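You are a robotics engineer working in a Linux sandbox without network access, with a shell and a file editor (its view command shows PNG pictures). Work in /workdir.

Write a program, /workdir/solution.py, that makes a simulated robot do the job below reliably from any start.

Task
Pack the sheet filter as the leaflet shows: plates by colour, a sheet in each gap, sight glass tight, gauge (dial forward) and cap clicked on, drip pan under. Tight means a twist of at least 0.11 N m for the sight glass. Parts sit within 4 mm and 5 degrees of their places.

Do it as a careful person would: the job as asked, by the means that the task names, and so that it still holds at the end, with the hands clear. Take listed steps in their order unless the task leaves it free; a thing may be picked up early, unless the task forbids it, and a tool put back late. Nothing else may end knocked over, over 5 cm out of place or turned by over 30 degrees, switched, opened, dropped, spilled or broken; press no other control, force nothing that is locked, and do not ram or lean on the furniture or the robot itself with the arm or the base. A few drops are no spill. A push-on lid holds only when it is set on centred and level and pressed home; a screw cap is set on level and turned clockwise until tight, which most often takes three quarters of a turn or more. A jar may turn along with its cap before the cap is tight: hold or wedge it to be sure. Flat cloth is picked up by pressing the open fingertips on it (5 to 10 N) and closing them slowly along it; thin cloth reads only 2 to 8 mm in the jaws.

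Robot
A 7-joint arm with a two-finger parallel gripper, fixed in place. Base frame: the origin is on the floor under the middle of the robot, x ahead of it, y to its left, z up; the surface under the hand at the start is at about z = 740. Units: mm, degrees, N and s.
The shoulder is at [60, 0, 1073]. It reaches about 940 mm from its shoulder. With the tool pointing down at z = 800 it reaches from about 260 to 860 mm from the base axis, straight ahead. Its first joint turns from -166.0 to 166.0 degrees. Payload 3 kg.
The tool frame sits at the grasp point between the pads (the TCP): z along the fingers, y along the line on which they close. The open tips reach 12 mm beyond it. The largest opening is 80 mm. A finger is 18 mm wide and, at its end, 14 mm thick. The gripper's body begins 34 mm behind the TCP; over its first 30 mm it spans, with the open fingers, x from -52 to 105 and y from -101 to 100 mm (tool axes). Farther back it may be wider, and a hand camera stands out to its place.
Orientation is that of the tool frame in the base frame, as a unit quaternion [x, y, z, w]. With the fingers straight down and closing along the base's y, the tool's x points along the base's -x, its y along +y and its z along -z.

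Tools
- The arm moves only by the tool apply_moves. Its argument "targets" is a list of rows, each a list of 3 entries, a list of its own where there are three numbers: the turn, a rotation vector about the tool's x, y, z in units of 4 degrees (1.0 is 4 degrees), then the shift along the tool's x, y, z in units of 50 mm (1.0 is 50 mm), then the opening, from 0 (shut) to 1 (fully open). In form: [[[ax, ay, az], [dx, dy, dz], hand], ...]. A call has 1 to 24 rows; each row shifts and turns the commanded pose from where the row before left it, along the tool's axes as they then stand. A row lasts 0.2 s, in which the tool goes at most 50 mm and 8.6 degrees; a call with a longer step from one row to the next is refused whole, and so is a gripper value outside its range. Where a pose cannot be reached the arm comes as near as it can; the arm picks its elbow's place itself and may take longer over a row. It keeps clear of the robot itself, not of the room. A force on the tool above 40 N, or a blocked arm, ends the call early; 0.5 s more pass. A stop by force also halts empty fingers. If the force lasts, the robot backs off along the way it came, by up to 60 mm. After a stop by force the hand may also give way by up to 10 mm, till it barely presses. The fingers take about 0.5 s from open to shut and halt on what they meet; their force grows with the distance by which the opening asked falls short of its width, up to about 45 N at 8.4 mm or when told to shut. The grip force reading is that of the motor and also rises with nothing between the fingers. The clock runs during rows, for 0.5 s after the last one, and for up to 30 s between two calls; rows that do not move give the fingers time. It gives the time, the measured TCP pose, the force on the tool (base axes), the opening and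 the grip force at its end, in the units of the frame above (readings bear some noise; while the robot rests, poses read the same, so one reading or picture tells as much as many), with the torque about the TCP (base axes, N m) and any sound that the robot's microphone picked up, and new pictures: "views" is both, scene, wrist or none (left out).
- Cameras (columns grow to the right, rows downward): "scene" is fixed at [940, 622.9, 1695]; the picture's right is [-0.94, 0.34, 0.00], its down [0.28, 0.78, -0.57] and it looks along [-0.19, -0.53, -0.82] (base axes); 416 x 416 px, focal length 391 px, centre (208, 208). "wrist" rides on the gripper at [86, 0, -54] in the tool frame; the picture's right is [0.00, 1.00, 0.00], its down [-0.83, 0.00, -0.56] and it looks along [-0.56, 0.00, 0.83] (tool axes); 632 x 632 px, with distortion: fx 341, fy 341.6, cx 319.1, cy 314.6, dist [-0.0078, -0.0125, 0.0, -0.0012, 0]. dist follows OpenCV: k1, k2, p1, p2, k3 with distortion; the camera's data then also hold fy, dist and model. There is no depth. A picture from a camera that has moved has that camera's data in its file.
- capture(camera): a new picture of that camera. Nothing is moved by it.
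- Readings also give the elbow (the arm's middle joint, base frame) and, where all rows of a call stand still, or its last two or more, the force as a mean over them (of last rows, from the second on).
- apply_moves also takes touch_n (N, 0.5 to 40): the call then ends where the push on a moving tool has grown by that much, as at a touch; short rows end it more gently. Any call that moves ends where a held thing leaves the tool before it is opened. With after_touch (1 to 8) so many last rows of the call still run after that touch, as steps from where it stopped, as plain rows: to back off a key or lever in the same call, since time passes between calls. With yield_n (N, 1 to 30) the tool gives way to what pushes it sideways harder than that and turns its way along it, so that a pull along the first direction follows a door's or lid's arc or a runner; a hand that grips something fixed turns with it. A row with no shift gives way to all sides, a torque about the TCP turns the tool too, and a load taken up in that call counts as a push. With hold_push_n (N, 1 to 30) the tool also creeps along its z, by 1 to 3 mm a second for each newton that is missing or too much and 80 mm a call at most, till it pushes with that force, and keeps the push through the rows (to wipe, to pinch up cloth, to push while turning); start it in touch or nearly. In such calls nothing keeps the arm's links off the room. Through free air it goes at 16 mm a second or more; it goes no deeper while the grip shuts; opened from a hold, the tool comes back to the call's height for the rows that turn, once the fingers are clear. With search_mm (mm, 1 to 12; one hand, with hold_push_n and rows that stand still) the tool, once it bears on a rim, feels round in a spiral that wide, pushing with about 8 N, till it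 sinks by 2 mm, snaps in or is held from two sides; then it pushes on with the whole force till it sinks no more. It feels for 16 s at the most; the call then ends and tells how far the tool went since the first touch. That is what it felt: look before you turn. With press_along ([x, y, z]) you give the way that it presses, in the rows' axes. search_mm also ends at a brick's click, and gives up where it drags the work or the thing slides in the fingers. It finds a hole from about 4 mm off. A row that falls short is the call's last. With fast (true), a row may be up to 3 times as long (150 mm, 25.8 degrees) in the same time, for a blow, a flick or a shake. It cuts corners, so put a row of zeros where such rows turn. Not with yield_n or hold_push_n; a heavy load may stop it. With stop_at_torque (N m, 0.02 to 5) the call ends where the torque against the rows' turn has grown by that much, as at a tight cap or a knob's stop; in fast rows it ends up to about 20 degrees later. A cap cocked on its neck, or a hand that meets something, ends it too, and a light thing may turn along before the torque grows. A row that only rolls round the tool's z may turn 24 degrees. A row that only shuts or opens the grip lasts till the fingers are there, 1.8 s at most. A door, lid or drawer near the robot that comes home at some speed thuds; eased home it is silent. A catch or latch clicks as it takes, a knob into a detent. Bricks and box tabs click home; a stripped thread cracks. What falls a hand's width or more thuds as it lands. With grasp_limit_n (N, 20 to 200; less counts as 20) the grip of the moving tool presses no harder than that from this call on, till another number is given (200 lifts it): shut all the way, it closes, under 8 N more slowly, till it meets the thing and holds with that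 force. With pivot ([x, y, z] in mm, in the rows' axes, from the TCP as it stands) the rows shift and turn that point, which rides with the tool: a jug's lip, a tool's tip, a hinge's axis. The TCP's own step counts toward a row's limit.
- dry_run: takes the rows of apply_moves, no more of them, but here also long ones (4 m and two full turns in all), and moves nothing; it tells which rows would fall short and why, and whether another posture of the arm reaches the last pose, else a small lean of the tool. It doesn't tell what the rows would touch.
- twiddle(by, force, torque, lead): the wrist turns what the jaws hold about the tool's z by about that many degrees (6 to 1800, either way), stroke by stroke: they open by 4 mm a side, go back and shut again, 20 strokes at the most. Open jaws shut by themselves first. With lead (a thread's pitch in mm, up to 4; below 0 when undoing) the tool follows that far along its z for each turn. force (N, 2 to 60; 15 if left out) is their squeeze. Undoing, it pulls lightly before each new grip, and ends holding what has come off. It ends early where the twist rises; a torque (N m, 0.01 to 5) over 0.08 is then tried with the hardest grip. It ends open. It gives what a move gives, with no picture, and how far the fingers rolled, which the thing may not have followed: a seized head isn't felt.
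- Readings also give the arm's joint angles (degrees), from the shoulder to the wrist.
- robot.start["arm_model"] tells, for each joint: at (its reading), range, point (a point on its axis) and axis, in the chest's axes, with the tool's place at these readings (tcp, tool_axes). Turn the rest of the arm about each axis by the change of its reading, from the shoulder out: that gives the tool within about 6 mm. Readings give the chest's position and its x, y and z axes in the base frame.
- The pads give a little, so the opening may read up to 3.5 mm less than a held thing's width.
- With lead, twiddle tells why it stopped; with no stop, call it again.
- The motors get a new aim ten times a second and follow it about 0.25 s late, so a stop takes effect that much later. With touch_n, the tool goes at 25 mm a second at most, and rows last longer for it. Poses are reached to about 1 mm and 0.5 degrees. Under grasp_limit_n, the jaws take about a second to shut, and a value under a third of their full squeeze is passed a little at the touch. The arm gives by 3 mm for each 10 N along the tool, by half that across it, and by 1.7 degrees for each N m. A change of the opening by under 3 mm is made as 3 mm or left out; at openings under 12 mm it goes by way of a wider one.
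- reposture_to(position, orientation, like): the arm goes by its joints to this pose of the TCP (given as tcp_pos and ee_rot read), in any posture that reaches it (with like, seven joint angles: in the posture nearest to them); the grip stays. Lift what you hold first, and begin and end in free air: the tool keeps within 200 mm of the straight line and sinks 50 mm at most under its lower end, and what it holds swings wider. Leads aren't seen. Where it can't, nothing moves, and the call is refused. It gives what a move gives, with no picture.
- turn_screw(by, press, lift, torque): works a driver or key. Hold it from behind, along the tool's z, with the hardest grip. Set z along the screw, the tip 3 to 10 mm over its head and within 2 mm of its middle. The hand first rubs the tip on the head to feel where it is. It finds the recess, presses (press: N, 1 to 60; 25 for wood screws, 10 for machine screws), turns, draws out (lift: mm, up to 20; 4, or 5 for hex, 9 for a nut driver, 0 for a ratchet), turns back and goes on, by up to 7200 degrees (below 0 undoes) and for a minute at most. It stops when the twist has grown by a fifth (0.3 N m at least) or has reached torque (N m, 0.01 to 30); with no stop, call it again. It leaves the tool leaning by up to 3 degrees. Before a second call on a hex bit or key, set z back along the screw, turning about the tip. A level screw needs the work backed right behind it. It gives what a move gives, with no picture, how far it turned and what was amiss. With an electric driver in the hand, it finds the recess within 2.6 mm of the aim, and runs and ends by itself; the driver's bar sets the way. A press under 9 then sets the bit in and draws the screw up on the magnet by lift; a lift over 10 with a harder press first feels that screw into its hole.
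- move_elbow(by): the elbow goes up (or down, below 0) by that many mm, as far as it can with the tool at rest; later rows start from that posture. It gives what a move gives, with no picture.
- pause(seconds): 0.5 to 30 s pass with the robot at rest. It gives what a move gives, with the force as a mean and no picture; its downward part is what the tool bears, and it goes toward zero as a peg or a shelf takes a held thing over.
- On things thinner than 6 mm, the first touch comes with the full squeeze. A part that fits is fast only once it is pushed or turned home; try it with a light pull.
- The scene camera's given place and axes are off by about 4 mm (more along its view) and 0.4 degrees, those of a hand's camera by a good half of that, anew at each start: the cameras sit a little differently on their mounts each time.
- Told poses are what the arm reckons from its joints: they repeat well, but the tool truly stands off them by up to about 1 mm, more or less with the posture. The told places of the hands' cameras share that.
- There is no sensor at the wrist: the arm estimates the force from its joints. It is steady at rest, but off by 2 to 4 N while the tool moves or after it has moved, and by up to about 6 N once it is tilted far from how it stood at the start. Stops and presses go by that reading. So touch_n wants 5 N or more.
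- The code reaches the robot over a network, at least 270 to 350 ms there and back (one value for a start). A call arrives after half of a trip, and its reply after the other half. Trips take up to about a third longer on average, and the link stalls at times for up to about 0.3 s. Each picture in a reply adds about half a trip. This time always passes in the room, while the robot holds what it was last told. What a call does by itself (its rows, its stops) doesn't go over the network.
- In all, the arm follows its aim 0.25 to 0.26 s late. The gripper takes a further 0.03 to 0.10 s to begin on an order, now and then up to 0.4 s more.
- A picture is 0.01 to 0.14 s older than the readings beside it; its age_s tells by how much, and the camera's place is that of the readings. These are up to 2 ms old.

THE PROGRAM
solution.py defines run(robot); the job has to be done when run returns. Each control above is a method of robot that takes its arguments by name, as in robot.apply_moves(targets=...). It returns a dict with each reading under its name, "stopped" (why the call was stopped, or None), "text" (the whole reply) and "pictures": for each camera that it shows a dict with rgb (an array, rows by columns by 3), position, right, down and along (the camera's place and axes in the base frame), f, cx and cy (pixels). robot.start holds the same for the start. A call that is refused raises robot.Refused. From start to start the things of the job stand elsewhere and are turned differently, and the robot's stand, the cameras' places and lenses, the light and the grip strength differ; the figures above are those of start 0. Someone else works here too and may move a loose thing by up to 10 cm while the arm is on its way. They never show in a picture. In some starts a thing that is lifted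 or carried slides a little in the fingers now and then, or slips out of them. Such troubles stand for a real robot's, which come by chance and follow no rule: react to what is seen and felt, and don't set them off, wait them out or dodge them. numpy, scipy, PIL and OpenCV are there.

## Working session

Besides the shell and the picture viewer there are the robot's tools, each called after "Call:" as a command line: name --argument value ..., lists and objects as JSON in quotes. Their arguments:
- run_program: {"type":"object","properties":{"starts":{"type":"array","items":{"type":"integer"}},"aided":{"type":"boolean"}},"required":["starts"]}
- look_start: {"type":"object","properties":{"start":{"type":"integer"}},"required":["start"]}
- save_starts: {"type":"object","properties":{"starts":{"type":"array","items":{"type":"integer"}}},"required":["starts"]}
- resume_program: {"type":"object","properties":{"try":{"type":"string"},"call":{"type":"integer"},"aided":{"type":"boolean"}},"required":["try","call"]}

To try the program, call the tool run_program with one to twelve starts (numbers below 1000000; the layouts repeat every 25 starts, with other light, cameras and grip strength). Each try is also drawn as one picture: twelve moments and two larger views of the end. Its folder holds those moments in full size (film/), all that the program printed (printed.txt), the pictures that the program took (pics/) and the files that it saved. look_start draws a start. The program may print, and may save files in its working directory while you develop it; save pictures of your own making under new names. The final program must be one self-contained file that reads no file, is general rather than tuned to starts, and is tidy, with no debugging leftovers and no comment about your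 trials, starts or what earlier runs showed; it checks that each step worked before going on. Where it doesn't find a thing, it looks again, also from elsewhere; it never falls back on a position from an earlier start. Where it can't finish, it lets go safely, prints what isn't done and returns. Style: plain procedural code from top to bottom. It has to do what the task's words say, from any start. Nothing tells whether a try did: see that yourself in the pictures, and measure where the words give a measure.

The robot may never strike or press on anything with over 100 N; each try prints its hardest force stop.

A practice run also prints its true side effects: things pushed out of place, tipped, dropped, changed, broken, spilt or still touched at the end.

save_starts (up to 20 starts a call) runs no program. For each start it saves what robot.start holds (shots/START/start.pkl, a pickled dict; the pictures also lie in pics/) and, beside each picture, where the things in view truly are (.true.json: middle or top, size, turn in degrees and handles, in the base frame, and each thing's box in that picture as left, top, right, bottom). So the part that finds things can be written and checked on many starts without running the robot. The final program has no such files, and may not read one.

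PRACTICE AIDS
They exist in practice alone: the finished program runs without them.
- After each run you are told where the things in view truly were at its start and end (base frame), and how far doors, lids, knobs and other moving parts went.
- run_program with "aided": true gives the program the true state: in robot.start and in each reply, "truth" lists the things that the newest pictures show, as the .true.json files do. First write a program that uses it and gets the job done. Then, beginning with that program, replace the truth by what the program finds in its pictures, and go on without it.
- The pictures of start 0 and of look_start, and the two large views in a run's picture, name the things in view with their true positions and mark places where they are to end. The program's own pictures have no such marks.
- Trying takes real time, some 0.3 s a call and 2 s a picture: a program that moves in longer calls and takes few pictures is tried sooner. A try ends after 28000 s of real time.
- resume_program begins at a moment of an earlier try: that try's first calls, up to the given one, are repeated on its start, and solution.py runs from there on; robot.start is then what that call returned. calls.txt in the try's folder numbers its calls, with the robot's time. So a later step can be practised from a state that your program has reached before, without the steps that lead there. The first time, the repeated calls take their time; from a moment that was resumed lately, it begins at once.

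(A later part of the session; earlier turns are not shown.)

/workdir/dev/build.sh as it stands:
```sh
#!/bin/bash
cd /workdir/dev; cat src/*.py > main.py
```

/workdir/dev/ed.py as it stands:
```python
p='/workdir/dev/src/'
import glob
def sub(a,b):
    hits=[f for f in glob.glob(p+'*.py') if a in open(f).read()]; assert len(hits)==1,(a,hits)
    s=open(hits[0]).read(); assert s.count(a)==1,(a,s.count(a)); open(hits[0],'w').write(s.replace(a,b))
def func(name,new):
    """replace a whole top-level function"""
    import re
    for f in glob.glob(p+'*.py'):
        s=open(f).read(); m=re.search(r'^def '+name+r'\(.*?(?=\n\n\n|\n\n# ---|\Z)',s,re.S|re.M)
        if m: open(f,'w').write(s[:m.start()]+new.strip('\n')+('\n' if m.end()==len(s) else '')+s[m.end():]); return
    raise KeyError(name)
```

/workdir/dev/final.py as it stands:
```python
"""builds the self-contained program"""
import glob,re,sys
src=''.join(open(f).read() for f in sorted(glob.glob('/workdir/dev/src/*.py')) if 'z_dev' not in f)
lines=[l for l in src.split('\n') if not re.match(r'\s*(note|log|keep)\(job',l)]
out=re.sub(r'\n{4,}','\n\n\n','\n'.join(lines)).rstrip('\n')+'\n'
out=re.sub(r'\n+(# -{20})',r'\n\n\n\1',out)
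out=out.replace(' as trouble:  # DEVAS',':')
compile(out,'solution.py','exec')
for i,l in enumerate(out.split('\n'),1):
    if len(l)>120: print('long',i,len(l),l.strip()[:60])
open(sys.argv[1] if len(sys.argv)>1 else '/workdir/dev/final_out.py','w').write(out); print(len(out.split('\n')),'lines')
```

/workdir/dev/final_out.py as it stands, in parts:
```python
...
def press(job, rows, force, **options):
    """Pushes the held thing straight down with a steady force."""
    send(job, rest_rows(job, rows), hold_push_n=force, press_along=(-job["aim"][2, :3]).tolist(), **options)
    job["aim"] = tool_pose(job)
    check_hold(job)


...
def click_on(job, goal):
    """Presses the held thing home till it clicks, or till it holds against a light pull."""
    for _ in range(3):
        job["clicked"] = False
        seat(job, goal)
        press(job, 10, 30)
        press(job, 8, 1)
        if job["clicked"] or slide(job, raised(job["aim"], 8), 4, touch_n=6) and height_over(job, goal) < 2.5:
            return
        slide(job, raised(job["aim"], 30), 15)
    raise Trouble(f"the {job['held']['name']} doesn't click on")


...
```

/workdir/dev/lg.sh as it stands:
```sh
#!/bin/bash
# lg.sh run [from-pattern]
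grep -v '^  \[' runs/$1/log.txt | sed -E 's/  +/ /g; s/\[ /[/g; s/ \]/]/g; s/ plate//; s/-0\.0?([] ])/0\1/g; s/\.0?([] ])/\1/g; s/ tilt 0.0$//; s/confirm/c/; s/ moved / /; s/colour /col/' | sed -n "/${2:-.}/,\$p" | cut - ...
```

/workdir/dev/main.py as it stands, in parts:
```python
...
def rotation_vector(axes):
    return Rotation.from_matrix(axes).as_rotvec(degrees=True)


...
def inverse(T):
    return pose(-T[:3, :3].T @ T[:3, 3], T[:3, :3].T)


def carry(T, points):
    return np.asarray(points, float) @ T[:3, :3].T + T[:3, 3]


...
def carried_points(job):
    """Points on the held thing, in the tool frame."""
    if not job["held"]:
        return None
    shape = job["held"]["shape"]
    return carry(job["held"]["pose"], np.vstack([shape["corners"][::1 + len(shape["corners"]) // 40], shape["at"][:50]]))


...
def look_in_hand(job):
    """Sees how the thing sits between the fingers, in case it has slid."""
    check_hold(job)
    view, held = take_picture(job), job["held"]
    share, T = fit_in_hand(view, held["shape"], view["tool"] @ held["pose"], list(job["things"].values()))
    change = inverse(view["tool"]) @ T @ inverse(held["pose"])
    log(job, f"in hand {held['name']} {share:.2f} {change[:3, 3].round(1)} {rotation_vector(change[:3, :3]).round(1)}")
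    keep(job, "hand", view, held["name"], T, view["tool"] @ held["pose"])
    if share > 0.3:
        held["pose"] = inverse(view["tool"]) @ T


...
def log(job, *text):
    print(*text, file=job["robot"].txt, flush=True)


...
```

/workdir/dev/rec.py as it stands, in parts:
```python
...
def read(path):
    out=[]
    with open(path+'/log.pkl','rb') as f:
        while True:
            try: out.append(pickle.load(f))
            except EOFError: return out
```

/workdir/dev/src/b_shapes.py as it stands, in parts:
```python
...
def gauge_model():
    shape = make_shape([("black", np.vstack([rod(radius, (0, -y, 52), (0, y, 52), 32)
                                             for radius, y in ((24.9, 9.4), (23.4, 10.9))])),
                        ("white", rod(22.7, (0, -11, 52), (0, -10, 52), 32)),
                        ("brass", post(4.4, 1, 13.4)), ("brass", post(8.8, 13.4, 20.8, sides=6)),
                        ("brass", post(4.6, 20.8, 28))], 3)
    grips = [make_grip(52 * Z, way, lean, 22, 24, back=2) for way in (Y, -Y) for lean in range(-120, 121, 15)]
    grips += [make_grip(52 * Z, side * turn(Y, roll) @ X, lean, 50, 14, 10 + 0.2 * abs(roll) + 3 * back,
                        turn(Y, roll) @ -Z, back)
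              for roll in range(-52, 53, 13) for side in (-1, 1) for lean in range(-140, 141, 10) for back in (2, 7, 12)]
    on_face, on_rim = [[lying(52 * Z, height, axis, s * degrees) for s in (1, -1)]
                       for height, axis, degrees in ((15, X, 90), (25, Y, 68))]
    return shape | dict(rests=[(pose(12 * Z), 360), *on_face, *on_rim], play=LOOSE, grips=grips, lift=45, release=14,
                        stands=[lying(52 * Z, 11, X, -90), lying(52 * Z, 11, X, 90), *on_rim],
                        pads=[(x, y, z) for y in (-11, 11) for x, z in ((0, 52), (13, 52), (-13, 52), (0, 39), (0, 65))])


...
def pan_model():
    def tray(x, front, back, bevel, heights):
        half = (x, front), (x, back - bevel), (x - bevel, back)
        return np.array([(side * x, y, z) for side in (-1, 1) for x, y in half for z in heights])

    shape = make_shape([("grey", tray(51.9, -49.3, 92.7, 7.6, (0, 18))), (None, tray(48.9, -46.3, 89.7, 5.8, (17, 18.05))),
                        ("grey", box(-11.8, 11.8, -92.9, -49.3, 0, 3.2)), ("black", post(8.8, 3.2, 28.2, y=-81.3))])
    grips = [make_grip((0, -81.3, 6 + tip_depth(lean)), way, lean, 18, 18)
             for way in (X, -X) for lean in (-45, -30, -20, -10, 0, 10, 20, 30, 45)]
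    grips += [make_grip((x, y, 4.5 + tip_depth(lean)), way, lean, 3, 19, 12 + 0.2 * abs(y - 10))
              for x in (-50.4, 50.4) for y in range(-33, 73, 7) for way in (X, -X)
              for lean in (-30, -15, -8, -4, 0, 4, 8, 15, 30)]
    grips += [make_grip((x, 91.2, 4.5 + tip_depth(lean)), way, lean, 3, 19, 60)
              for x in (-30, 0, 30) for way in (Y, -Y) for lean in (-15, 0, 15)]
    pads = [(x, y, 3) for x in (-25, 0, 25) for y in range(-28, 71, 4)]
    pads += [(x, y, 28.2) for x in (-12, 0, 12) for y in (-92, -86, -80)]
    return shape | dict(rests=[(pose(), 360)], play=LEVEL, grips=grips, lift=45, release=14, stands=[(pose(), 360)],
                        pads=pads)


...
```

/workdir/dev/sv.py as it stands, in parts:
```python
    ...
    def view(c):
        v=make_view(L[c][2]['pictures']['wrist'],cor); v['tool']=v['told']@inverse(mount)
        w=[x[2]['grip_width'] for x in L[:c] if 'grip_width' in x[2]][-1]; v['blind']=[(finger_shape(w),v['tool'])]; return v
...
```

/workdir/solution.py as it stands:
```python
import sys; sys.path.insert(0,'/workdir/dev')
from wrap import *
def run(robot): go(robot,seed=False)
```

Call:
run_program --starts '[36,95,77,64]'

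```text
start 36: the program ran to its end; ended at 1342 s after 625 calls; force stops 0; side effects: none; picture: runs/029_start36/film.png
truly, at the start (base frame, mm): inlet plate middle [342.0, -487.0, 813.0], turned 74.0 degrees; outlet plate middle [370.0, -391.0, 813.0], turned 74.0 degrees; inlet plate middle [356.0, -439.0, 813.0], turned 74.0 degrees; outlet plate middle [384.0, -343.0, 813.0], turned 74.0 degrees; filter sheet middle [523.0, -641.0, 810.0], turned 61.0 degrees; filter sheet middle [541.0, -608.0, 810.0], turned 61.0 degrees; filter sheet middle [560.0, -575.0, 810.0], turned 61.0 degrees; filter sheet middle [578.0, -542.0, 810.0], turned 61.0 degrees; filter sheet middle [597.0, -508.0, 810.0], turned 61.0 degrees; drip pan middle [866.0, -295.0, 755.0], turned 40.0 degrees; pressure gauge middle [899.0, -193.0, 756.0], turned 15.0 degrees; sight glass middle [900.0, -103.0, 787.0], turned 26.0 degrees; vent cap middle [860.0, -58.0, 757.0], turned -53.0 degrees; plate holder middle [363.0, -415.0, 753.0], turned 74.0 degrees
truly, at the end (base frame, mm): inlet plate middle [591.0, -384.0, 843.0], turned 45.0 degrees; outlet plate middle [609.0, -366.0, 843.0], turned 45.0 degrees; inlet plate middle [628.0, -347.0, 843.0], turned 45.0 degrees; outlet plate middle [645.0, -329.0, 843.0], turned 45.0 degrees; filter sheet middle [581.0, -394.0, 840.0], turned 45.0 degrees; filter sheet middle [600.0, -375.0, 840.0], turned 45.0 degrees; filter sheet middle [619.0, -358.0, 840.0], turned 45.0 degrees; filter sheet middle [637.0, -338.0, 840.0], turned 45.0 degrees; filter sheet middle [654.0, -320.0, 840.0], turned 45.0 degrees; drip pan middle [634.0, -371.0, 755.0], turned 45.0 degrees; pressure gauge middle [537.0, -436.0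, 895.0], turned 44.0 degrees; sight glass middle [699.0, -276.0, 891.0], turned 117.0 degrees; vent cap middle [699.0, -276.0, 928.0], turned 111.0 degrees
The filter is packed.
859

start 95: the program ran to its end; ended at 800 s after 343 calls; force stops 0; side effects: none; picture: runs/029_start95/film.png
truly, at the start (base frame, mm): inlet plate middle [796.0, 316.0, 813.0], turned -106.0 degrees; outlet plate middle [769.0, 219.0, 813.0], turned -106.0 degrees; inlet plate middle [783.0, 267.0, 813.0], turned -106.0 degrees; outlet plate middle [755.0, 171.0, 813.0], turned -106.0 degrees; filter sheet middle [492.0, 266.0, 810.0], turned -105.0 degrees; filter sheet middle [482.0, 229.0, 810.0], turned -105.0 degrees; filter sheet middle [472.0, 192.0, 810.0], turned -105.0 degrees; filter sheet middle [462.0, 156.0, 810.0], turned -105.0 degrees; filter sheet middle [452.0, 119.0, 810.0], turned -105.0 degrees; drip pan middle [600.0, -219.0, 755.0], turned -94.0 degrees; pressure gauge middle [604.0, -438.0, 790.0], turned -72.0 degrees; sight glass middle [678.0, -414.0, 787.0], turned -72.0 degrees; vent cap middle [758.0, -375.0, 757.0], turned -4.0 degrees; sheet holder middle [472.0, 192.0, 757.0], turned -105.0 degrees
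truly, at the end (base frame, mm): inlet plate middle [660.0, 3.0, 843.0], turned -90.0 degrees; outlet plate middle [661.0, -22.0, 843.0], turned -90.0 degrees; inlet plate middle [660.0, -49.0, 843.0], turned -90.0 degrees; outlet plate middle [660.0, -74.0, 843.0], turned -90.0 degrees; filter sheet middle [660.0, -86.0, 840.0], turned -90.0 degrees; filter sheet middle [661.0, -61.0, 840.0], turned -90.0 degrees; filter sheet middle [660.0, -35.0, 840.0], turned -90.0 degrees; filter sheet middle [660.0, -9.0, 840.0], turned -90.0 degrees; filter sheet middle [661.0, 17.0, 840.0], turned -90.0 degrees; drip pan middle [639.0, -34.0, 755.0], turned -90.0 degrees; pressure gauge middle [662.0, 79.0, 895.0], turned -90.0 degrees; sight glass middle [660.0, -149.0, 891.0], turned 137.0 degrees; vent cap middle [660.0, -149.0, 928.0], turned -154.0 degrees; sheet holder middle [472.0, 192.0, 757.0], turned -105.0 degrees
The filter is packed.
609

start 77: the program ran to its end; ended at 930 s after 404 calls; force stops 0; side effects: none; picture: runs/029_start77/film.png
truly, at the start (base frame, mm): inlet plate middle [793.0, 357.0, 813.0], turned -90.0 degrees; outlet plate middle [794.0, 257.0, 813.0], turned -90.0 degrees; inlet plate middle [793.0, 307.0, 813.0], turned -90.0 degrees; outlet plate middle [794.0, 207.0, 813.0], turned -90.0 degrees; filter sheet middle [496.0, 279.0, 810.0], turned -98.0 degrees; filter sheet middle [491.0, 242.0, 810.0], turned -98.0 degrees; filter sheet middle [486.0, 204.0, 810.0], turned -98.0 degrees; filter sheet middle [481.0, 166.0, 810.0], turned -98.0 degrees; filter sheet middle [476.0, 129.0, 810.0], turned -98.0 degrees; drip pan middle [636.0, -99.0, 755.0], turned -95.0 degrees; pressure gauge middle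 [607.0, -215.0, 790.0], turned -108.0 degrees; sight glass middle [701.0, -240.0, 764.0], turned -13.0 degrees; vent cap middle [747.0, -261.0, 757.0], turned -108.0 degrees; oak stave middle [618.0, -431.0, 800.0], turned -90.0 degrees; fittings board middle [676.0, -237.0, 752.0], turned -108.0 degrees; oak stave middle [618.0, -473.0, 800.0], turned -90.0 degrees
truly, at the end (base frame, mm): inlet plate middle [661.0, 103.0, 843.0], turned -90.0 degrees; outlet plate middle [661.0, 79.0, 843.0], turned -90.0 degrees; inlet plate middle [660.0, 51.0, 843.0], turned -90.0 degrees; outlet plate middle [661.0, 27.0, 843.0], turned -90.0 degrees; filter sheet middle [661.0, 14.0, 840.0], turned -90.0 degrees; filter sheet middle [661.0, 39.0, 840.0], turned -90.0 degrees; filter sheet middle [660.0, 65.0, 840.0], turned -90.0 degrees; filter sheet middle [660.0, 91.0, 840.0], turned -90.0 degrees; filter sheet middle [660.0, 117.0, 840.0], turned -90.0 degrees; drip pan middle [639.0, 65.0, 755.0], turned -90.0 degrees; pressure gauge middle [662.0, 179.0, 895.0], turned -90.0 degrees; sight glass middle [660.0, -49.0, 891.0], turned 33.0 degrees; vent cap middle [660.0, -49.0, 928.0], turned -153.0 degrees; oak stave middle [618.0, -431.0, 800.0], turned -90.0 degrees; fittings board middle [676.0, -237.0, 752.0], turned -108.0 degrees; oak stave middle [618.0, -473.0, 800.0], turned -90.0 degrees
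The filter is packed.
697

start 64: the program ran to its end; ended at 1014 s after 440 calls; force stops 1, the hardest at 40 N; side effects: none; picture: runs/029_start64/film.png
truly, at the start (base frame, mm): inlet plate middle [223.0, -420.0, 813.0], turned 30.0 degrees; outlet plate middle [309.0, -370.0, 813.0], turned 30.0 degrees; inlet plate middle [266.0, -395.0, 813.0], turned 30.0 degrees; outlet plate middle [353.0, -345.0, 813.0], turned 30.0 degrees; filter sheet middle [430.0, -619.0, 810.0], turned 46.0 degrees; filter sheet middle [456.0, -592.0, 810.0], turned 46.0 degrees; filter sheet middle [482.0, -564.0, 810.0], turned 46.0 degrees; filter sheet middle [509.0, -537.0, 810.0], turned 46.0 degrees; filter sheet middle [535.0, -509.0, 810.0], turned 46.0 degrees; drip pan middle [756.0, -258.0, 755.0], turned 10.0 degrees; pressure gauge middle [946.0, -122.0, 759.0], turned -128.0 degrees; sight glass middle [890.0, -96.0, 787.0], turned 44.0 degrees; vent cap middle [845.0, -32.0, 757.0], turned 74.0 degrees; plate holder middle [288.0, -383.0, 753.0], turned 30.0 degrees; sheet holder middle [482.0, -564.0, 757.0], turned 46.0 degrees
truly, at the end (base frame, mm): inlet plate middle [520.0, -313.0, 843.0], turned 45.0 degrees; outlet plate middle [538.0, -295.0, 843.0], turned 45.0 degrees; inlet plate middle [557.0, -276.0, 843.0], turned 45.0 degrees; outlet plate middle [575.0, -258.0, 843.0], turned 45.0 degrees; filter sheet middle [585.0, -249.0, 840.0], turned 45.0 degrees; filter sheet middle [565.0, -268.0, 840.0], turned 45.0 degrees; filter sheet middle [548.0, -286.0, 840.0], turned 45.0 degrees; filter sheet middle [529.0, -305.0, 840.0], turned 45.0 degrees; filter sheet middle [510.0, -323.0, 840.0], turned 45.0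 degrees; drip pan middle [561.0, -299.0, 755.0], turned 45.0 degrees; pressure gauge middle [466.0, -366.0, 895.0], turned 44.0 degrees; sight glass middle [629.0, -206.0, 891.0], turned 113.0 degrees; vent cap middle [629.0, -206.0, 928.0], turned 44.0 degrees; plate holder middle [288.0, -383.0, 753.0], turned 30.0 degrees; sheet holder middle [482.0, -564.0, 757.0], turned 46.0 degrees
The filter is packed.
711
```

```bash
cd /workdir; python3 dev/sm.py 029 900; grep -n "stops so far" runs/029_start64/log.txt | head -3 | cut -c1-260
```

```text
## 029_start36 leaflet 0.34; 2 sheet 1 mv4.6 col0.58 sh0.96; 2 sheet 5 mv4.0 col0.66 sh0.99; plan drip pan: direct inf best 314 of 55 here 5 there 3; STOP drip pan  [215] stopped in row 3: the held thing left the tool; the commanded pose is now the measured one; TROUBLE the drip pan slipped out of the fingers; STOP drip pan  [216] stopped in row 1: the held thing left the tool; the commanded pose is now the measured one; 2 drip pan mv5.4 col0.81 sh0.9; drip pan off 224.2 5.2; plan drip pan: direct inf best 365 of 55 here 3 there 3; drip pan off 379.9 0.2; hand drip pan 0.82 -0.2 -0 1.5 -0.1 -2.9 0; 2 gauge mv3.1 col0.81 sh0.75; room: drag; 2 gauge mv8.1 col0.71 sh0.8; room: drag; 2 gauge mv3.7 col0.44 sh0.19; plan gauge: direct 165 best 165 of 185 here 28 there 243; hand gauge 0.53 0.4 0.3 1.1 1.7 0.2 -2.1; plan sight glass: direct inf best 98 of 49 here 8 there 1; TROUBLE something is in the fingers' 
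## 029_start64 gauge 0.30; 2 sheet 1 mv3.1 col0.58 sh0.94; plan gauge: direct inf best 386 of 385 here 1 there 312;    refused reposture_to it found no way there; nothing moved;    refused reposture_to it found no way there; nothing moved; plan gauge: direct 156 best 156 of 193 here 166 there 312; 1 gauge mv0.7 col0.95 sh0.43; STOP cap  [334] stopped in row 6: the force on the tool passed its limit at 40 N (the readings are from after the stop); the c; TROUBLE the arm ran into something (stopped in row 6: the force on the tool passed its limit at 40 N (the readings are from after the stop);; HEARD cap heard: pop stops so far: 1, the hardest ; stroke -178 to -101 grip [-50 -3317] lean 4 o22; stroke -102 to -35 grip [0 -8119] lean 10 o36; stroke -35 to -20 grip [ 0 -102 25] lean 140 o0; 1 drip pan mv1.1 col0.68 sh0.54
## 029_start77 2 sheet 1 mv6.0 col0.6 sh0.95; sheet 1 off 0.4 3.1; 2 sheet 3 mv3.7 col0.91 sh1.0; 2 sight glass mv4.8 col0.67 sh0.49; plan sight glass: direct inf best 201 of 109 here 15 there 1; hand sight glass 0.85 -0.2 0.4 0.1 0 3.3 0.1; plan sight glass: direct inf best 137 of 55 here 17 there 1; 1 sight glass mv0.3 col0.74 sh0.53; hand drip pan 0.77 -0.3 0.4 0.3 0.2 2.8 0.1; stroke -178 to -74 grip [0 -8119] lean 10 o36; stroke -75 to -23 grip [0 -8120] lean 20 o36
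## 029_start95 stroke -178 to -74 grip [0 -8119] lean 10 o36; stroke -74 to -23 grip [0 -8120] lean 20 o36
452:  [334] 786.4 apply n10 {'hold_push_n': 30, 'press_along': [-0.0013186995575283336, 0.0004375301699831232, 0.999999034798947]} [628.7, -205.4, 930.2] F [-2.7, 0.6, 1.7] w 20.8 28.7 q [-18, 19, -2, 114, 1, 46, -66] mean force: [-3.46, 2.14, 17.2] heard: sna
454:  [335] 787.4 apply n1  [629.1, -205.5, 955.2] F [0.0, -0.8, -0.6] w 20.8 28.9 q [-18, 17, -2, 114, 1, 49, -66] heard: pop stops so far: 1, the hardest at 40 N
455:  [336] 789.4 repos n0  [780.0, -139.6, 959.5] F [-0.6, 1.2, 0.0] w 20.8 28.8 q [-11, 36, 0, 84, -1, 55, -56] stops so far: 1, the hardest at 40 N
```

```bash
cd /workdir; sed -n 440,475p runs/029_start64/log.txt | cut -c1-420; grep -h "hold_push_n': 30" runs/02[6-9]_*/log.txt | sed -E 's/.*\} //' | cut -c1-200 | awk '{print}' | grep -c . ; grep -h "hold_push_n': 30" runs/02[4-9]_*/log.txt | grep -c "passed its limit"
```

```text
  [325] 772.4 apply n1  [844.2, -31.2, 791.8] F [0.3, 1.3, 0.3] w 42.0 0.0 q [-3, 67, 0, 53, 0, 60, -47]
  [326] 774.4 apply n4 {'touch_n': 8} [844.7, -31.4, 762.4] F [0.3, 0.4, 0.9] w 42.0 0.0 q [-3, 71, 1, 50, 0, 59, -47]
  [327] 775.8 apply n2  [844.8, -31.4, 762.5] F [0.3, 0.4, 0.8] w 21.0 28.8 q [-3, 71, 1, 50, 0, 59, -47] mean force: [0.3, 0.39, 0.9]
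took cap lean 0 drop 0 o42
  [328] 777.3 apply n3  [844.5, -31.5, 806.7] F [0.2, -0.1, 0.6] w 21.0 29.4 q [-3, 65, 1, 54, -1, 61, -47]
  [329] 780.0 repos n0  [628.2, -204.6, 976.8] F [1.0, -0.9, 0.2] w 21.0 29.2 q [-18, 15, -2, 113, 0, 52, -65]
  [330] capture wrist
in hand cap 0.99 [-0.5 -0.2  0.4] [-0.  -0.1  0. ]
  [331] 781.6 apply n1  [628.5, -204.5, 976.5] F [0.9, -0.8, 0.0] w 21.0 29.0 q [-18, 15, -2, 113, 0, 52, -65]
  [332] 782.9 apply n2  [627.9, -205.6, 949.9] F [-0.5, -0.2, 0.0] w 21.0 29.3 q [-18, 18, -2, 114, 1, 49, -65]
  [333] 784.4 apply n2 {'touch_n': 7} [628.3, -205.5, 935.0] F [0.4, 0.4, 0.1] w 21.0 28.9 q [-18, 19, -2, 114, 1, 47, -65]
touches at 3.1
  [334] 786.4 apply n10 {'hold_push_n': 30, 'press_along': [-0.0013186995575283336, 0.0004375301699831232, 0.999999034798947]} [628.7, -205.4, 930.2] F [-2.7, 0.6, 1.7] w 20.8 28.7 q [-18, 19, -2, 114, 1, 46, -66] mean force: [-3.46, 2.14, 17.2] heard: snap stops so far: 1, the hardest at 40 N stopped in row 6: the force on the tool passed its limit at 40 N (the readings are from after the stop); the commanded pose i
TROUBLE the arm ran into something (stopped in row 6: the force on the tool passed its limit at 40 N (the readings are from after the stop); the commanded pose is now the measured one)
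  [335] 787.4 apply n1  [629.1, -205.5, 955.2] F [0.0, -0.8, -0.6] w 20.8 28.9 q [-18, 17, -2, 114, 1, 49, -66] heard: pop stops so far: 1, the hardest at 40 N
  [336] 789.4 repos n0  [780.0, -139.6, 959.5] F [-0.6, 1.2, 0.0] w 20.8 28.8 q [-11, 36, 0, 84, -1, 55, -56] stops so far: 1, the hardest at 40 N
  [337] 792.1 repos n0  [844.6, -32.4, 807.7] F [-0.7, 0.3, 0.1] w 20.8 28.5 q [-3, 66, 2, 53, -2, 61, -47] stops so far: 1, the hardest at 40 N
  [338] capture wrist
in hand cap 0.88 [-0.6 -0.  -1.8] [-0.  -0.2  0. ]
  [339] 794.4 apply n1  [843.6, -32.6, 806.1] F [-0.9, 0.1, 0.1] w 20.8 29.6 q [-3, 65, 2, 54, -2, 61, -47] stops so far: 1, the hardest at 40 N
  [340] 795.5 apply n1  [844.0, -32.7, 784.3] F [-0.5, -0.4, 0.6] w 20.8 29.3 q [-3, 68, 2, 52, -2, 60, -47] stops so far: 1, the hardest at 40 N
  [341] 797.2 apply n3 {'touch_n': 8} [843.6, -32.9, 759.9] F [1.0, -0.8, 1.9] w 20.8 29.5 q [-3, 71, 2, 50, -2, 59, -47] stops so far: 1, the hardest at 40 N
set down left 0.0 over -0.9
  [342] 798.3 apply n1  [843.5, -32.8, 759.9] F [1.3, -0.7, 1.1] w 20.8 28.7 q [-3, 71, 2, 50, -2, 59, -47] stops so far: 1, the hardest at 40 N
  [343] 799.6 apply n2  [843.5, -32.8, 759.9] F [1.4, -1.0, 0.3] w 35.7 0.0 q [-3, 71, 2, 50, -2, 59, -47] mean force: [1.44, -0.94, 0.42] stops so far: 1, the hardest at 40 N
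  [344] 801.2 apply n4  [843.5, -32.3, 809.3] F [0.4, 0.3, -0.9] w 35.7 0.0 q [-3, 65, 2, 54, -2, 61, -46] stops so far: 1, the hardest at 40 N
  [345] 802.8 apply n2  [843.7, -32.3, 810.1] F [-0.4, -0.2, -0.8] w 80.0 0.1 q [-3, 65, 2, 54, -2, 61, -46] mean force: [-0.48, -0.26, -0.81] stops so far: 1, the hardest at 40 N
  [346] 805.6 repos n0  [863.9, -55.4, 871.5] F [-0.6, 0.2, -0.7] w 80.0 0.1 q [-4, 61, 0, 54, 0, 60, 20] stops so far: 1, the hardest at 40 N
  [347] 808.1 repos n0  [843.2, -73.8, 795.4] F [0.6, 0.3, 0.7] w 80.0 0.0 q [-5, 67, -1, 52, 1, 60, 87] stops so far: 1, the hardest at 40 N
  [348] capture wrist
  [349] 811.6 repos n0  [876.3, -37.7, 870.5] F [-0.2, 0.4, -0.6] w 80.0 0.1 q [-5, 58, 1, 62, 14, 48, 10] stops so far: 1, the hardest at 40 N
  [350] 814.5 repos n0  [861.3, -16.8, 808.4] F [0.2, 0.9, 1.2] w 80.0 0.0 q [-5, 59, 3, 70, 26, 36, -66] stops so far: 1, the hardest at 40 N
  [351] capture wrist
confirm2 cap moved [1.3 0. ] colour 0.52 0.84 [388.3 -32.    7.9] yaw 0.0 tilt 0.1
plan cap: direct 65 best 65 of 1 here 6 there 7
  [352] 816.9 apply n2  [861.1, -16.7, 809.4] F [-1.0, 1.2, -0.1] w 42.0 0.0 q [-5, 59, 3, 71, 26, 36, -65] mean force: [-1.01, 1.22, -0.14] stops so far: 1, the hardest at 40 N
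51
1
```

```bash
cd /workdir; dev/lg.sh 029_start36 "plan drip pan" | cut -c1-170 | head -120
```

```text
plan drip pan: direct inf best 314 of 55 here 5 there 3
c1 drip pan [0.3 0.1] col0.23 0.78 [218.5 -132.7 0] yaw -4.9
took drip pan lean 0 drop 0 o22
TROUBLE the drip pan slipped out of the fingers
c2 drip pan [5.4 0.2] col0.81 0.90 [218.5 -127.6 0] yaw -5.2
off 224.2 5.2
plan drip pan: direct inf best 365 of 55 here 3 there 3
c1 drip pan [0.7 0.2] col0.22 0.75 [217.9 -127.9 0] yaw -5.4
took drip pan lean 0 drop 0 o22
in hand drip pan 0.81 [-0.8 0 1.4] [-0.1 0.4 0.2]
set down left 0 over -0.1
c2 drip pan [0.1 0.1] col0.88 0.89 [-35.4 200.2 0] yaw 0.2
off 379.9 0.2
plan drip pan: direct 126 best 126 of 1 here 271 there 3
c1 drip pan [0.2 0] col0.22 0.97 [-35.6 200.3 0] yaw 0.2
took drip pan lean 0 drop 0 o22
in hand drip pan 0.82 [-0.2 0 1.5] [-0.1 -2.9 0]
set down left 0 over -0.0
c1 drip pan [0.3 0.3] col0.19 0.91 [0.000e+00 -1.785e+02 -1.000e-01] yaw -0.2 tilt 0.1
off 0.5 0.3
c2 sight glass [0.7 1.8] col0.67 0.73 [378.9 -20.9 7.9] yaw -44.9 tilt 0.1
c2 gauge [3.1 2.7] col0.81 0.75 [332.9 -50.2 18.1] yaw -30 tilt 92.3
dial 23.5
plan gauge: direct inf best inf of 1 here 0 there 243
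room: drag ['gauge'] [-28 28 0] lean 45
c2 gauge [8.1 12.1] col0.71 0.80 [306.1 -26.1 11.4] yaw -27.9 tilt 90.1
dial 10.7
plan gauge: direct inf best inf of 1 here 0 there 243
room: drag ['gauge'] [-10 39 0] lean 15
c2 gauge [3.7 7.5] col0.44 0.19 [295.8 10.4 8.8] yaw -25.8 tilt 85.2
gauge 0.59 [301.8 0.5 11.2] yaw -32.9 tilt 90.0
dial 32.3
plan gauge: direct 165 best 165 of 185 here 28 there 243
c1 gauge [0.3 0.1] col0.86 0.80 [3.016e+02 2.000e-01 1.120e+01] yaw -32.8 tilt 90.0
took gauge lean 50 drop 0 o64
in hand gauge 0.53 [0.4 0.3 1.1] [1.7 0.2 -2.1]
touches at 9.8
c1 gauge [0.8 0.2] col0.94 0.56 [-113.2 1.3 115.8] yaw 0.7 tilt 1.2
off 1.7 1.4
c2 sight glass [0.4 7.4] col0.70 0.70 [379.1 -21.2 7.7] yaw -37.5 tilt 0.3
plan sight glass: direct inf best 98 of 49 here 8 there 1
c1 sight glass [0.5 0.1] col0.73 0.75 [379.3 -21.7 7.7] yaw -37.4 tilt 0.3
took sight glass lean 30 drop 0 o52
in hand sight glass 0.65 [0.2 -0.3 0.1] [0 -1 0]
set down left 0 over 0.0
c2 sight glass [1 4.4] col0.58 0.71 [-215.4 4.4 0.3] yaw -49.4 tilt 0.5
plan sight glass: direct 8 best 8 of 1 here 8 there 1
c1 sight glass [0.1 0] col0.66 0.74 [-215.5 4.3 0.3] yaw -49.3 tilt 0.5
took sight glass lean 0 drop 0 o52
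in hand sight glass 0.65 [-0.4 0.1 0.6] [0.1 0 0]
touches at 4.7
c1 sight glass [1.8 0.2] col0.69 0.62 [113.3 -2.5 113] yaw -142.8 tilt 0.8
off 1.1 0.8
c2 cap [0.5 0] col0.65 0.89 [381.9 38.5 8.3] yaw -45
plan cap: direct 96 best 96 of 1 here 3 there 7
c1 cap [1.2 0] col0.38 0.93 [380.7 38.5 8.3] yaw -45
TROUBLE something is in the fingers' way to the cap
c2 cap [1.3 0] col0.66 0.85 [382 38.3 8.1] yaw -45
plan cap: direct 99 best 99 of 1 here 3 there 7
c1 cap [0.1 0.1] col0.91 0.82 [382 38.2 8.1] yaw -45.1
took cap lean 30 drop 0 o42
in hand cap 0.87 [0.6 0 0.5] [0 1.5 0]
touches at 2.5
c1 cap [0.3 0.1] col0.83 0.77 [114.2 -2 178.6] yaw 0.1 tilt 0.2
off 1.1 0.2
c2 drip pan [0.4 0.2] col0.83 0.85 [-1.000e-01 -1.784e+02 0.000e+00] yaw -0.2
stroke -178 to -166 grip [-25 40 15] lean 0 o6.0
room: drag ['drip pan'] [0 12 0] lean 0
c1 drip pan [3 0.6] col0.59 0.91 [-0.2 -168.3 0] yaw -0.8
stroke -168 to -159 grip [-50 23 16] lean 0 o22
c1 drip pan [0.1 0] col0.65 0.83 [-0.3 -168.2 0] yaw -0.7
c1 drip pan [0.8 0.2] col0.66 0.79 [0 -160.2 0.2] yaw -0.3 tilt 0.1
stroke -160 to -145 grip [-25 20 15] lean 0 o6.0
room: drag ['drip pan'] [0 15 0] lean 0
c1 drip pan [3.2 0.6] col0.58 0.84 [-0.2 -147.3 0.2] yaw -1 tilt 0.1
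stroke -147 to -138 grip [-50 2 16] lean 0 o22
c1 drip pan [0.2 0] col0.61 0.81 [-1.000e-01 -1.475e+02 2.000e-01] yaw -1 tilt 0.1
c1 drip pan [0.5 0.2] col0.59 0.78 [-0.9 -138.7 0.4] yaw -0.1 tilt 0.2
stroke -139 to -124 grip [-25 0 15] lean 0 o6.0
room: drag ['drip pan'] [1 15 0] lean 0
c1 drip pan [6.8 0.3] col0.53 0.74 [-0.3 -130.1 0.4] yaw -0.5 tilt 0.2
stroke -130 to -118 grip [-25 -8 15] lean 0 o6.0
room: drag ['drip pan'] [0 12 0] lean 0
c1 drip pan [5.5 0.3] col0.65 0.76 [0.3 -123 0.4] yaw -0.8 tilt 0.2
stroke -123 to -108 grip [-25 -16 15] lean 0 o6.0
room: drag ['drip pan'] [0 15 0] lean 0
c1 drip pan [8.6 0.4] col0.63 0.79 [0.5 -116.4 0.4] yaw -1.2 tilt 0.2
stroke -116 to -110 grip [-50 -26 16] lean 0 o22
c1 drip pan [0.2 0.1] col0.60 0.75 [0.3 -116.5 0.4] yaw -1.3 tilt 0.2
c1 drip pan [0.5 0.4] col0.59 0.60 [-0.4 -111.1 0.8] yaw -0.6 tilt 0.3
stroke -111 to -105 grip [-50 -33 16] lean 0 o22
c1 drip pan [0.2 0] col0.54 0.62 [-0.4 -111.3 0.8] yaw -0.6 tilt 0.3
c1 drip pan [0.6 0.4] col0.55 0.52 [-1.000e-01 -1.067e+02 1.100e+00] yaw -0.6 tilt 0.3
c2 drip pan [1 0] col0.88 0.94 [0.2 -105.6 0] yaw -0.3
stroke -106 to -82 grip [-12 -80 42] lean 15 o6.0
room: drag ['drip pan'] [0 23 0] lean 15
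c1 drip pan [1.3 0.2] col0.59 0.80 [0.3 -81.8 0] yaw -0.5
stroke -82 to -61 grip [-12 -86 41] lean 8 o6.0
room: drag ['drip pan'] [0 20 0] lean 8
c1 drip pan [1.3 0.1] col0.53 0.80 [0.3 -61.5 0] yaw -0.6
stroke -62 to -44 grip [-12 -92 41] lean 4 o6.0
room: drag ['drip pan'] [0 18 0] lean 4
c1 drip pan [0.5 0.2] col0.58 0.85 [0.2 -43.4 0] yaw -0.8
stroke -43 to -29 grip [-22 -99 28] lean 0 o30
c1 drip pan [0.1 0.1] col0.56 0.76 [0.1 -43.4 0] yaw -0.7
c1 drip pan [0.3 0.2] col0.70 0.73 [0.4 -29.3 0.3] yaw -0.2 tilt 0.2
stroke -29 to -26 grip [-7 -99 18] lean 0 o0
c1 drip pan [0.6 0.2] col0.50 0.67 [0.9 -28.9 0.3] yaw -0.4 tilt 0.2
c1 drip pan [1.2 0.5] col0.59 0.63 [1 -25.6 0.1] yaw -0.4 tilt 0.2
stroke -26 to -23 grip [-7 -99 18] lean 0 o0
c1 drip pan [0.6 0] col0.53 0.60 [0.7 -26.1 0.1] yaw -0.4 tilt 0.2
c1 drip pan [2 0.7] col0.48 0.63 [0.9 -20.9 -0.1] yaw -0.6 tilt 0.1
```

```bash
cd /workdir; cat dev/slips.py; python3 dev/slips.py 2>&1 | cut -c1-200 | tail -50
```

```text
import re,glob,sys
for f in sorted(glob.glob('/workdir/runs/02[4-9]*/log.txt')+glob.glob('/workdir/runs/0[3-9]*/log.txt')):
    L=open(f).read().split('\n'); tr=[]; name=''
    for l in L:
        m=re.match(r'plan (.*?):',l)
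        if m: name=m.group(1)
        m=re.match(r'\s+\[(\d+)\] ([\d.]+) (\w+) n(\d+).*? w ([\d.]+) ([\d.]+)',l)
        if m:
            w,g=float(m[5]),float(m[6])
            if g>12: tr.append((m[3][0],w))
            else: tr=[]
            if 'left the tool' in l: print(f[14:-8],name,'LEFT',m[1],tr)
        m=re.match(r'in hand (.*?) ([\d.]+) \[(.*?)\] \[(.*?)\]',l)
        if m and len(tr)<6:
            d=[float(x) for x in m[3].split()]; r=[float(x) for x in m[4].split()]
            if max(map(abs,d))>2.5 and 'glass' not in m[1]: print(f[14:-8],m[1],m[2],d,r,' '.join(f'{a}{b}' for a,b in tr))
024_start0 sheet 1 0.95 [1.0, 0.3, 5.8] [-0.2, 10.6, 0.2] a3.0 a2.9 r2.9
024_start0 sheet 4 0.95 [1.3, 0.5, 6.7] [0.5, 10.9, -0.2] a3.0 a2.9 r2.9 r2.9
024_start14 drip pan 0.68 [-1.3, 0.1, 2.7] [0.0, 0.1, 0.1] a2.6 a2.8 r2.8 r2.8 r2.8
024_start2 sheet 4 0.95 [0.6, 0.0, 2.7] [0.0, 2.8, -0.0] a3.2 a3.2 r3.2 r3.2
025_start29 first blue plate LEFT 70 [('a', 6.8), ('a', 0.0)]
025_start29 sheet 1 0.94 [2.5, -0.0, 5.6] [0.3, 10.2, -0.4] a3.2 a3.1 r3.1
025_start29 drip pan 0.62 [-2.0, 0.3, 9.3] [0.0, -0.1, 0.1] a2.7 a2.7 r2.7 r2.7 r2.7
025_start30 sheet 2 LEFT 117 [('a', 3.2), ('a', 0.0)]
025_start30 sheet 2 0.92 [3.0, -0.0, 10.5] [-0.1, -11.3, 0.0] a3.2 a3.0 r3.0 r3.0
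025_start30 sheet 2 0.75 [-0.0, 0.1, 2.7] [-0.0, -12.5, 0.0] a3.0 a3.0 r3.0 r3.0
025_start30 drip pan 0.78 [-2.4, -0.2, 5.0] [0.1, 0.4, -0.0] a2.8 a2.8 r2.8 r2.8 r2.8
025_start33 second red plate LEFT 54 [('a', 7.0), ('a', 0.0)]
025_start33 sheet 5 0.95 [-0.6, -0.2, 3.8] [-0.1, 7.4, -0.1] a3.4 a3.4 r3.2 r3.2
026_start40 sheet 3 0.95 [-0.4, 0.2, 2.7] [0.0, 2.7, 0.0] a3.1 a3.1 r3.1 r3.1
026_start40 drip pan 0.81 [-0.4, 0.2, 5.0] [0.1, 0.0, -0.1] a2.9 a2.9 r2.6 r2.6 r2.6
027_start41 sheet 1 0.91 [0.6, 0.6, 4.9] [0.2, 9.5, 0.2] a3.1 a3.1 r3.1
027_start41 sheet 5 0.83 [-0.1, 0.4, 5.3] [0.1, 12.3, 0.2] a3.1 a3.1 r3.1 r3.1
027_start45 sheet 4 LEFT 164 [('a', 3.4), ('a', 2.8), ('r', 2.8), ('r', 0.0)]
027_start78 second blue plate LEFT 89 [('a', 6.9), ('a', 0.0)]
028_start39 gauge LEFT 283 [('a', 49.1), ('a', 0.0)]
028_start51 gauge 0.50 [2.6, -0.2, 2.0] [-0.3, -3.9, 0.3] a49.0 a49.0 r49.0 r49.0 r49.0
029_start36 drip pan LEFT 215 [('a', 2.7), ('a', 0.0)]
029_start36 drip pan LEFT 216 [('a', 2.7), ('a', 0.0), ('a', 0.0)]
```

```bash
cd /workdir/dev; cat > /tmp/e3.py <<'EOF'
import sys; sys.path.insert(0,'/workdir/dev')
from ed import *
sub('''        press(job, 10, 30)
        press(job, 8, 1)
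''','''        for force in (14, 22, 30, 1):
            press(job, 8, force)
''')
EOF
python3 /tmp/e3.py; ./build.sh; python3 final.py; cat > unused.py <<'EOF'
import ast,sys,re
src=open('/workdir/dev/final_out.py').read(); tree=ast.parse(src)
loads={}
for n in ast.walk(tree):
    if isinstance(n,ast.Name) and isinstance(n.ctx,ast.Load): loads[n.id]=loads.get(n.id,0)+1
for n in tree.body:
    names=[n.name] if isinstance(n,(ast.FunctionDef,ast.ClassDef)) else [m.id for t in getattr(n,'targets',[]) for m in ast.walk(t) if isinstance(m,ast.Name)]
    for x in names:
        if x not in loads: print('unused global',x)
    if isinstance(n,ast.FunctionDef):
        l={m.id for m in ast.walk(n) if isinstance(m,ast.Name) and isinstance(m.ctx,ast.Load)}
        s={m.id for m in ast.walk(n) if isinstance(m,ast.Name) and isinstance(m.ctx,ast.Store)}|{a.arg for a in n.args.args}
        if s-l-{'_'}: print('unused in',n.name,s-l-{'_'})
import builtins
defined={m.id for m in ast.walk(tree) if isinstance(m,ast.Name) and isinstance(m.ctx,ast.Store)}|{n.name for n in ast.walk(tree) if isinstance(n,(ast.FunctionDef,ast.ClassDef))}|{a.arg for a in ast.walk(tree) if isinstance(a,ast.arg)}|{n.name for n in ast.walk(tree) if isinstance(n,ast.ExceptHandler)}
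print('undefined',set(loads)-defined-set(dir(builtins)))
keys=set(re.findall(r'\b(\w+)=',src))
EOF
python3 unused.py
```

```text
long 233 121 for roll in range(-52, 53, 13) for side in (-1, 1) for lean 
long 238 121 pads=[(x, y, z) for y in (-11, 11) for x, z in ((0, 52), (13
long 263 123 shape = make_shape([("grey", tray(51.9, -49.3, 92.7, 7.6, (0
long 525 121 return carry(job["held"]["pose"], np.vstack([shape["corners"
1680 lines
unused in look_in_hand {'change'}
undefined {'Rotation', 'ConvexHull', 'np', 'suppress', 'cv2'}
```

```bash
cd /workdir/dev; cat > /tmp/e4.py <<'EOF'
import sys; sys.path.insert(0,'/workdir/dev')
from ed import *
sub('''              for roll in range(-52, 53, 13) for side in (-1, 1) for lean in range(-140, 141, 10) for back in (2, 7, 12)]
''','''              for roll in range(-52, 53, 13) for side in (-1, 1) for lean in range(-140, 141, 10)
              for back in (2, 7, 12)]
    pads = [(x, y, z) for y in (-11, 11) for x, z in ((0, 52), (13, 52), (-13, 52), (0, 39), (0, 65))]
''')
sub('''*on_rim],
                        pads=[(x, y, z) for y in (-11, 11) for x, z in ((0, 52), (13, 52), (-13, 52), (0, 39), (0, 65))])''','''*on_rim], pads=pads)''')
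sub('''(0, 18))), (None, tray(48.9''','''(0, 18))),
                        (None, tray(48.9''')
sub('''    shape = job["held"]["shape"]
    return carry(job["held"]["pose"], np.vstack([shape["corners"][::1 + len(shape["corners"]) // 40], shape["at"][:50]]))''',
'''    corners, edges = job["held"]["shape"]["corners"], job["held"]["shape"]["at"]
    return carry(job["held"]["pose"], np.vstack([corners[::1 + len(corners) // 40], edges[:50]]))''')
sub('''    change = inverse(view["tool"]) @ T @ inverse(held["pose"])
    log(job, f"in hand {held['name']} {share:.2f} {change[:3, 3].round(1)} {rotation_vector(change[:3, :3]).round(1)}")''',
'''    log(job, f"in hand {held['name']} {share:.2f} {(c := inverse(view['tool']) @ T @ inverse(held['pose']))[:3, 3].round(1)} {rotation_vector(c[:3, :3]).round(1)}")''')
EOF
python3 /tmp/e4.py; ./build.sh; python3 final.py; python3 unused.py; cat wrap.py | head -70
```

```text
1681 lines
undefined {'ConvexHull', 'Rotation', 'suppress', 'cv2', 'np'}
"""dev wrapper: cached surveys, resuming"""
import sys,os,glob,pickle,time; sys.path.insert(0,'/workdir/dev')
import main
from rec import Rec,read
real=main.survey; real_fit=main.fit_part
def go(robot,seed=True,resume=None,first=None,extra=None):
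    t=time.time(); rec=Rec(robot)
    def survey(job):
        s=os.getcwd().split('start')[-1].split('_')[0]; f=f'/workdir/dev/surveys/{s}.pkl'
        if resume:
            import ov,kv
            path='/workdir/runs/'+resume[0]; th=[k for k in kv.kept(path) if k[1]<=resume[1]][-1][4]
            job['correction']=pickle.load(open(path+'/survey.pkl','rb'))[1]; job['things']={k:(ov.SH[k],T) for k,T in th.items()}; job['floor']=740
            job['reply']=[r for n,k,r in read(path) if not isinstance(r,str) and 'joint angles' in r and r['t']<=robot.start['t']][-1]
            job['aim']=main.tool_pose(job); job['hand']=main.width(job)/80
        elif seed and os.path.exists(f):
            import ov
            th,job['correction']=pickle.load(open(f,'rb')); job['things']={k:(ov.SH[k],T) for k,T in th.items()}; job['floor']=740
        else: real(job)
        for g in ([] if resume else [f])+['survey.pkl']: pickle.dump(({k:v[1] for k,v in job['things'].items()},job['correction']),open(g,'wb'))
        for n in main.PLATES+main.SHEETS: job['homes'].setdefault(n,job['things'][n][1])
        if extra: extra(job)
    state=dict(on=first is None)
    def fit_part(job,name):
        state['on']|=name==first
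        if state['on']: real_fit(job,name)
    if resume:
        rec.start=read('/workdir/runs/'+resume[0])[0][2]; rec.f=open('log.pkl','wb'); pickle.dump(('start',{},rec.start),rec.f)
    main.survey=survey; main.fit_part=fit_part
    main.run(rec); print(round(time.time()-t))
```

```bash
cd /workdir; cp solution.py /tmp/devsol_check.py; python3 dev/final.py /workdir/solution.py
```

```text
1681 lines
```

Call:
run_program --starts '[54,55]'

```text
start 54: the program ran to its end; ended at 749 s after 347 calls; force stops 0; side effects: none; picture: runs/030_start54/film.png
truly, at the start (base frame, mm): inlet plate middle [460.0, -162.0, 813.0], turned 107.0 degrees; outlet plate middle [431.0, -66.0, 813.0], turned 107.0 degrees; inlet plate middle [446.0, -114.0, 813.0], turned 107.0 degrees; outlet plate middle [417.0, -19.0, 813.0], turned 107.0 degrees; filter sheet middle [771.0, -142.0, 810.0], turned 96.0 degrees; filter sheet middle [767.0, -104.0, 810.0], turned 96.0 degrees; filter sheet middle [763.0, -66.0, 810.0], turned 96.0 degrees; filter sheet middle [759.0, -28.0, 810.0], turned 96.0 degrees; filter sheet middle [754.0, 9.0, 810.0], turned 96.0 degrees; drip pan middle [618.0, 364.0, 755.0], turned 65.0 degrees; pressure gauge middle [647.0, 499.0, 790.0], turned 86.0 degrees; sight glass middle [570.0, 505.0, 787.0], turned 86.0 degrees; vent cap middle [491.0, 527.0, 757.0], turned 29.0 degrees; leaflet middle [353.0, 332.0, 873.0], turned 89.0 degrees; fittings board middle [575.0, 504.0, 752.0], turned 86.0 degrees; oak stave middle [552.0, 631.0, 800.0], turned 90.0 degrees
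truly, at the end (base frame, mm): inlet plate middle [590.0, 97.0, 843.0], turned 90.0 degrees; outlet plate middle [589.0, 122.0, 843.0], turned 90.0 degrees; inlet plate middle [589.0, 149.0, 843.0], turned 90.0 degrees; outlet plate middle [590.0, 173.0, 843.0], turned 90.0 degrees; filter sheet middle [589.0, 187.0, 840.0], turned 90.0 degrees; filter sheet middle [589.0, 161.0, 840.0], turned 90.0 degrees; filter sheet middle [589.0, 134.0, 840.0], turned 90.0 degrees; filter sheet middle [590.0, 109.0, 840.0], turned 90.0 degrees; filter sheet middle [589.0, 82.0, 840.0], turned 90.0 degrees; drip pan middle [608.0, 135.0, 755.0], turned 90.0 degrees; pressure gauge middle [588.0, 21.0, 895.0], turned 90.0 degrees; sight glass middle [590.0, 249.0, 891.0], turned 68.0 degrees; vent cap middle [590.0, 249.0, 928.0], turned -15.0 degrees; leaflet middle [353.0, 332.0, 873.0], turned 89.0 degrees; fittings board middle [575.0, 504.0, 752.0], turned 86.0 degrees
The filter is packed.

start 55: the program ran to its end; ended at 788 s after 349 calls; force stops 0; side effects: none; picture: runs/030_start55/film.png
truly, at the start (base frame, mm): inlet plate middle [216.0, -402.0, 813.0], turned 36.0 degrees; outlet plate middle [296.0, -343.0, 813.0], turned 36.0 degrees; inlet plate middle [256.0, -372.0, 813.0], turned 36.0 degrees; outlet plate middle [337.0, -313.0, 813.0], turned 36.0 degrees; filter sheet middle [479.0, -595.0, 810.0], turned 55.0 degrees; filter sheet middle [501.0, -564.0, 810.0], turned 55.0 degrees; filter sheet middle [523.0, -533.0, 810.0], turned 55.0 degrees; filter sheet middle [545.0, -502.0, 810.0], turned 55.0 degrees; filter sheet middle [566.0, -471.0, 810.0], turned 55.0 degrees; drip pan middle [754.0, -224.0, 755.0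], turned 18.0 degrees; pressure gauge middle [885.0, -96.0, 790.0], turned 40.0 degrees; sight glass middle [836.0, -37.0, 787.0], turned 40.0 degrees; vent cap middle [790.0, 16.0, 757.0], turned 40.0 degrees; leaflet middle [489.0, -34.0, 873.0], turned 50.0 degrees
truly, at the end (base frame, mm): inlet plate middle [521.0, -313.0, 843.0], turned 45.0 degrees; outlet plate middle [539.0, -296.0, 843.0], turned 45.0 degrees; inlet plate middle [558.0, -277.0, 843.0], turned 45.0 degrees; outlet plate middle [576.0, -259.0, 843.0], turned 45.0 degrees; filter sheet middle [511.0, -324.0, 840.0], turned 45.0 degrees; filter sheet middle [530.0, -305.0, 840.0], turned 45.0 degrees; filter sheet middle [548.0, -287.0, 840.0], turned 45.0 degrees; filter sheet middle [566.0, -269.0, 840.0], turned 45.0 degrees; filter sheet middle [584.0, -250.0, 840.0], turned 45.0 degrees; drip pan middle [561.0, -300.0, 755.0], turned 45.0 degrees; pressure gauge middle [466.0, -365.0, 895.0], turned 45.0 degrees; sight glass middle [629.0, -206.0, 891.0], turned 1.0 degrees; vent cap middle [629.0, -206.0, 928.0], turned -79.0 degrees; leaflet middle [489.0, -34.0, 873.0], turned 50.0 degrees
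The filter is packed.
```

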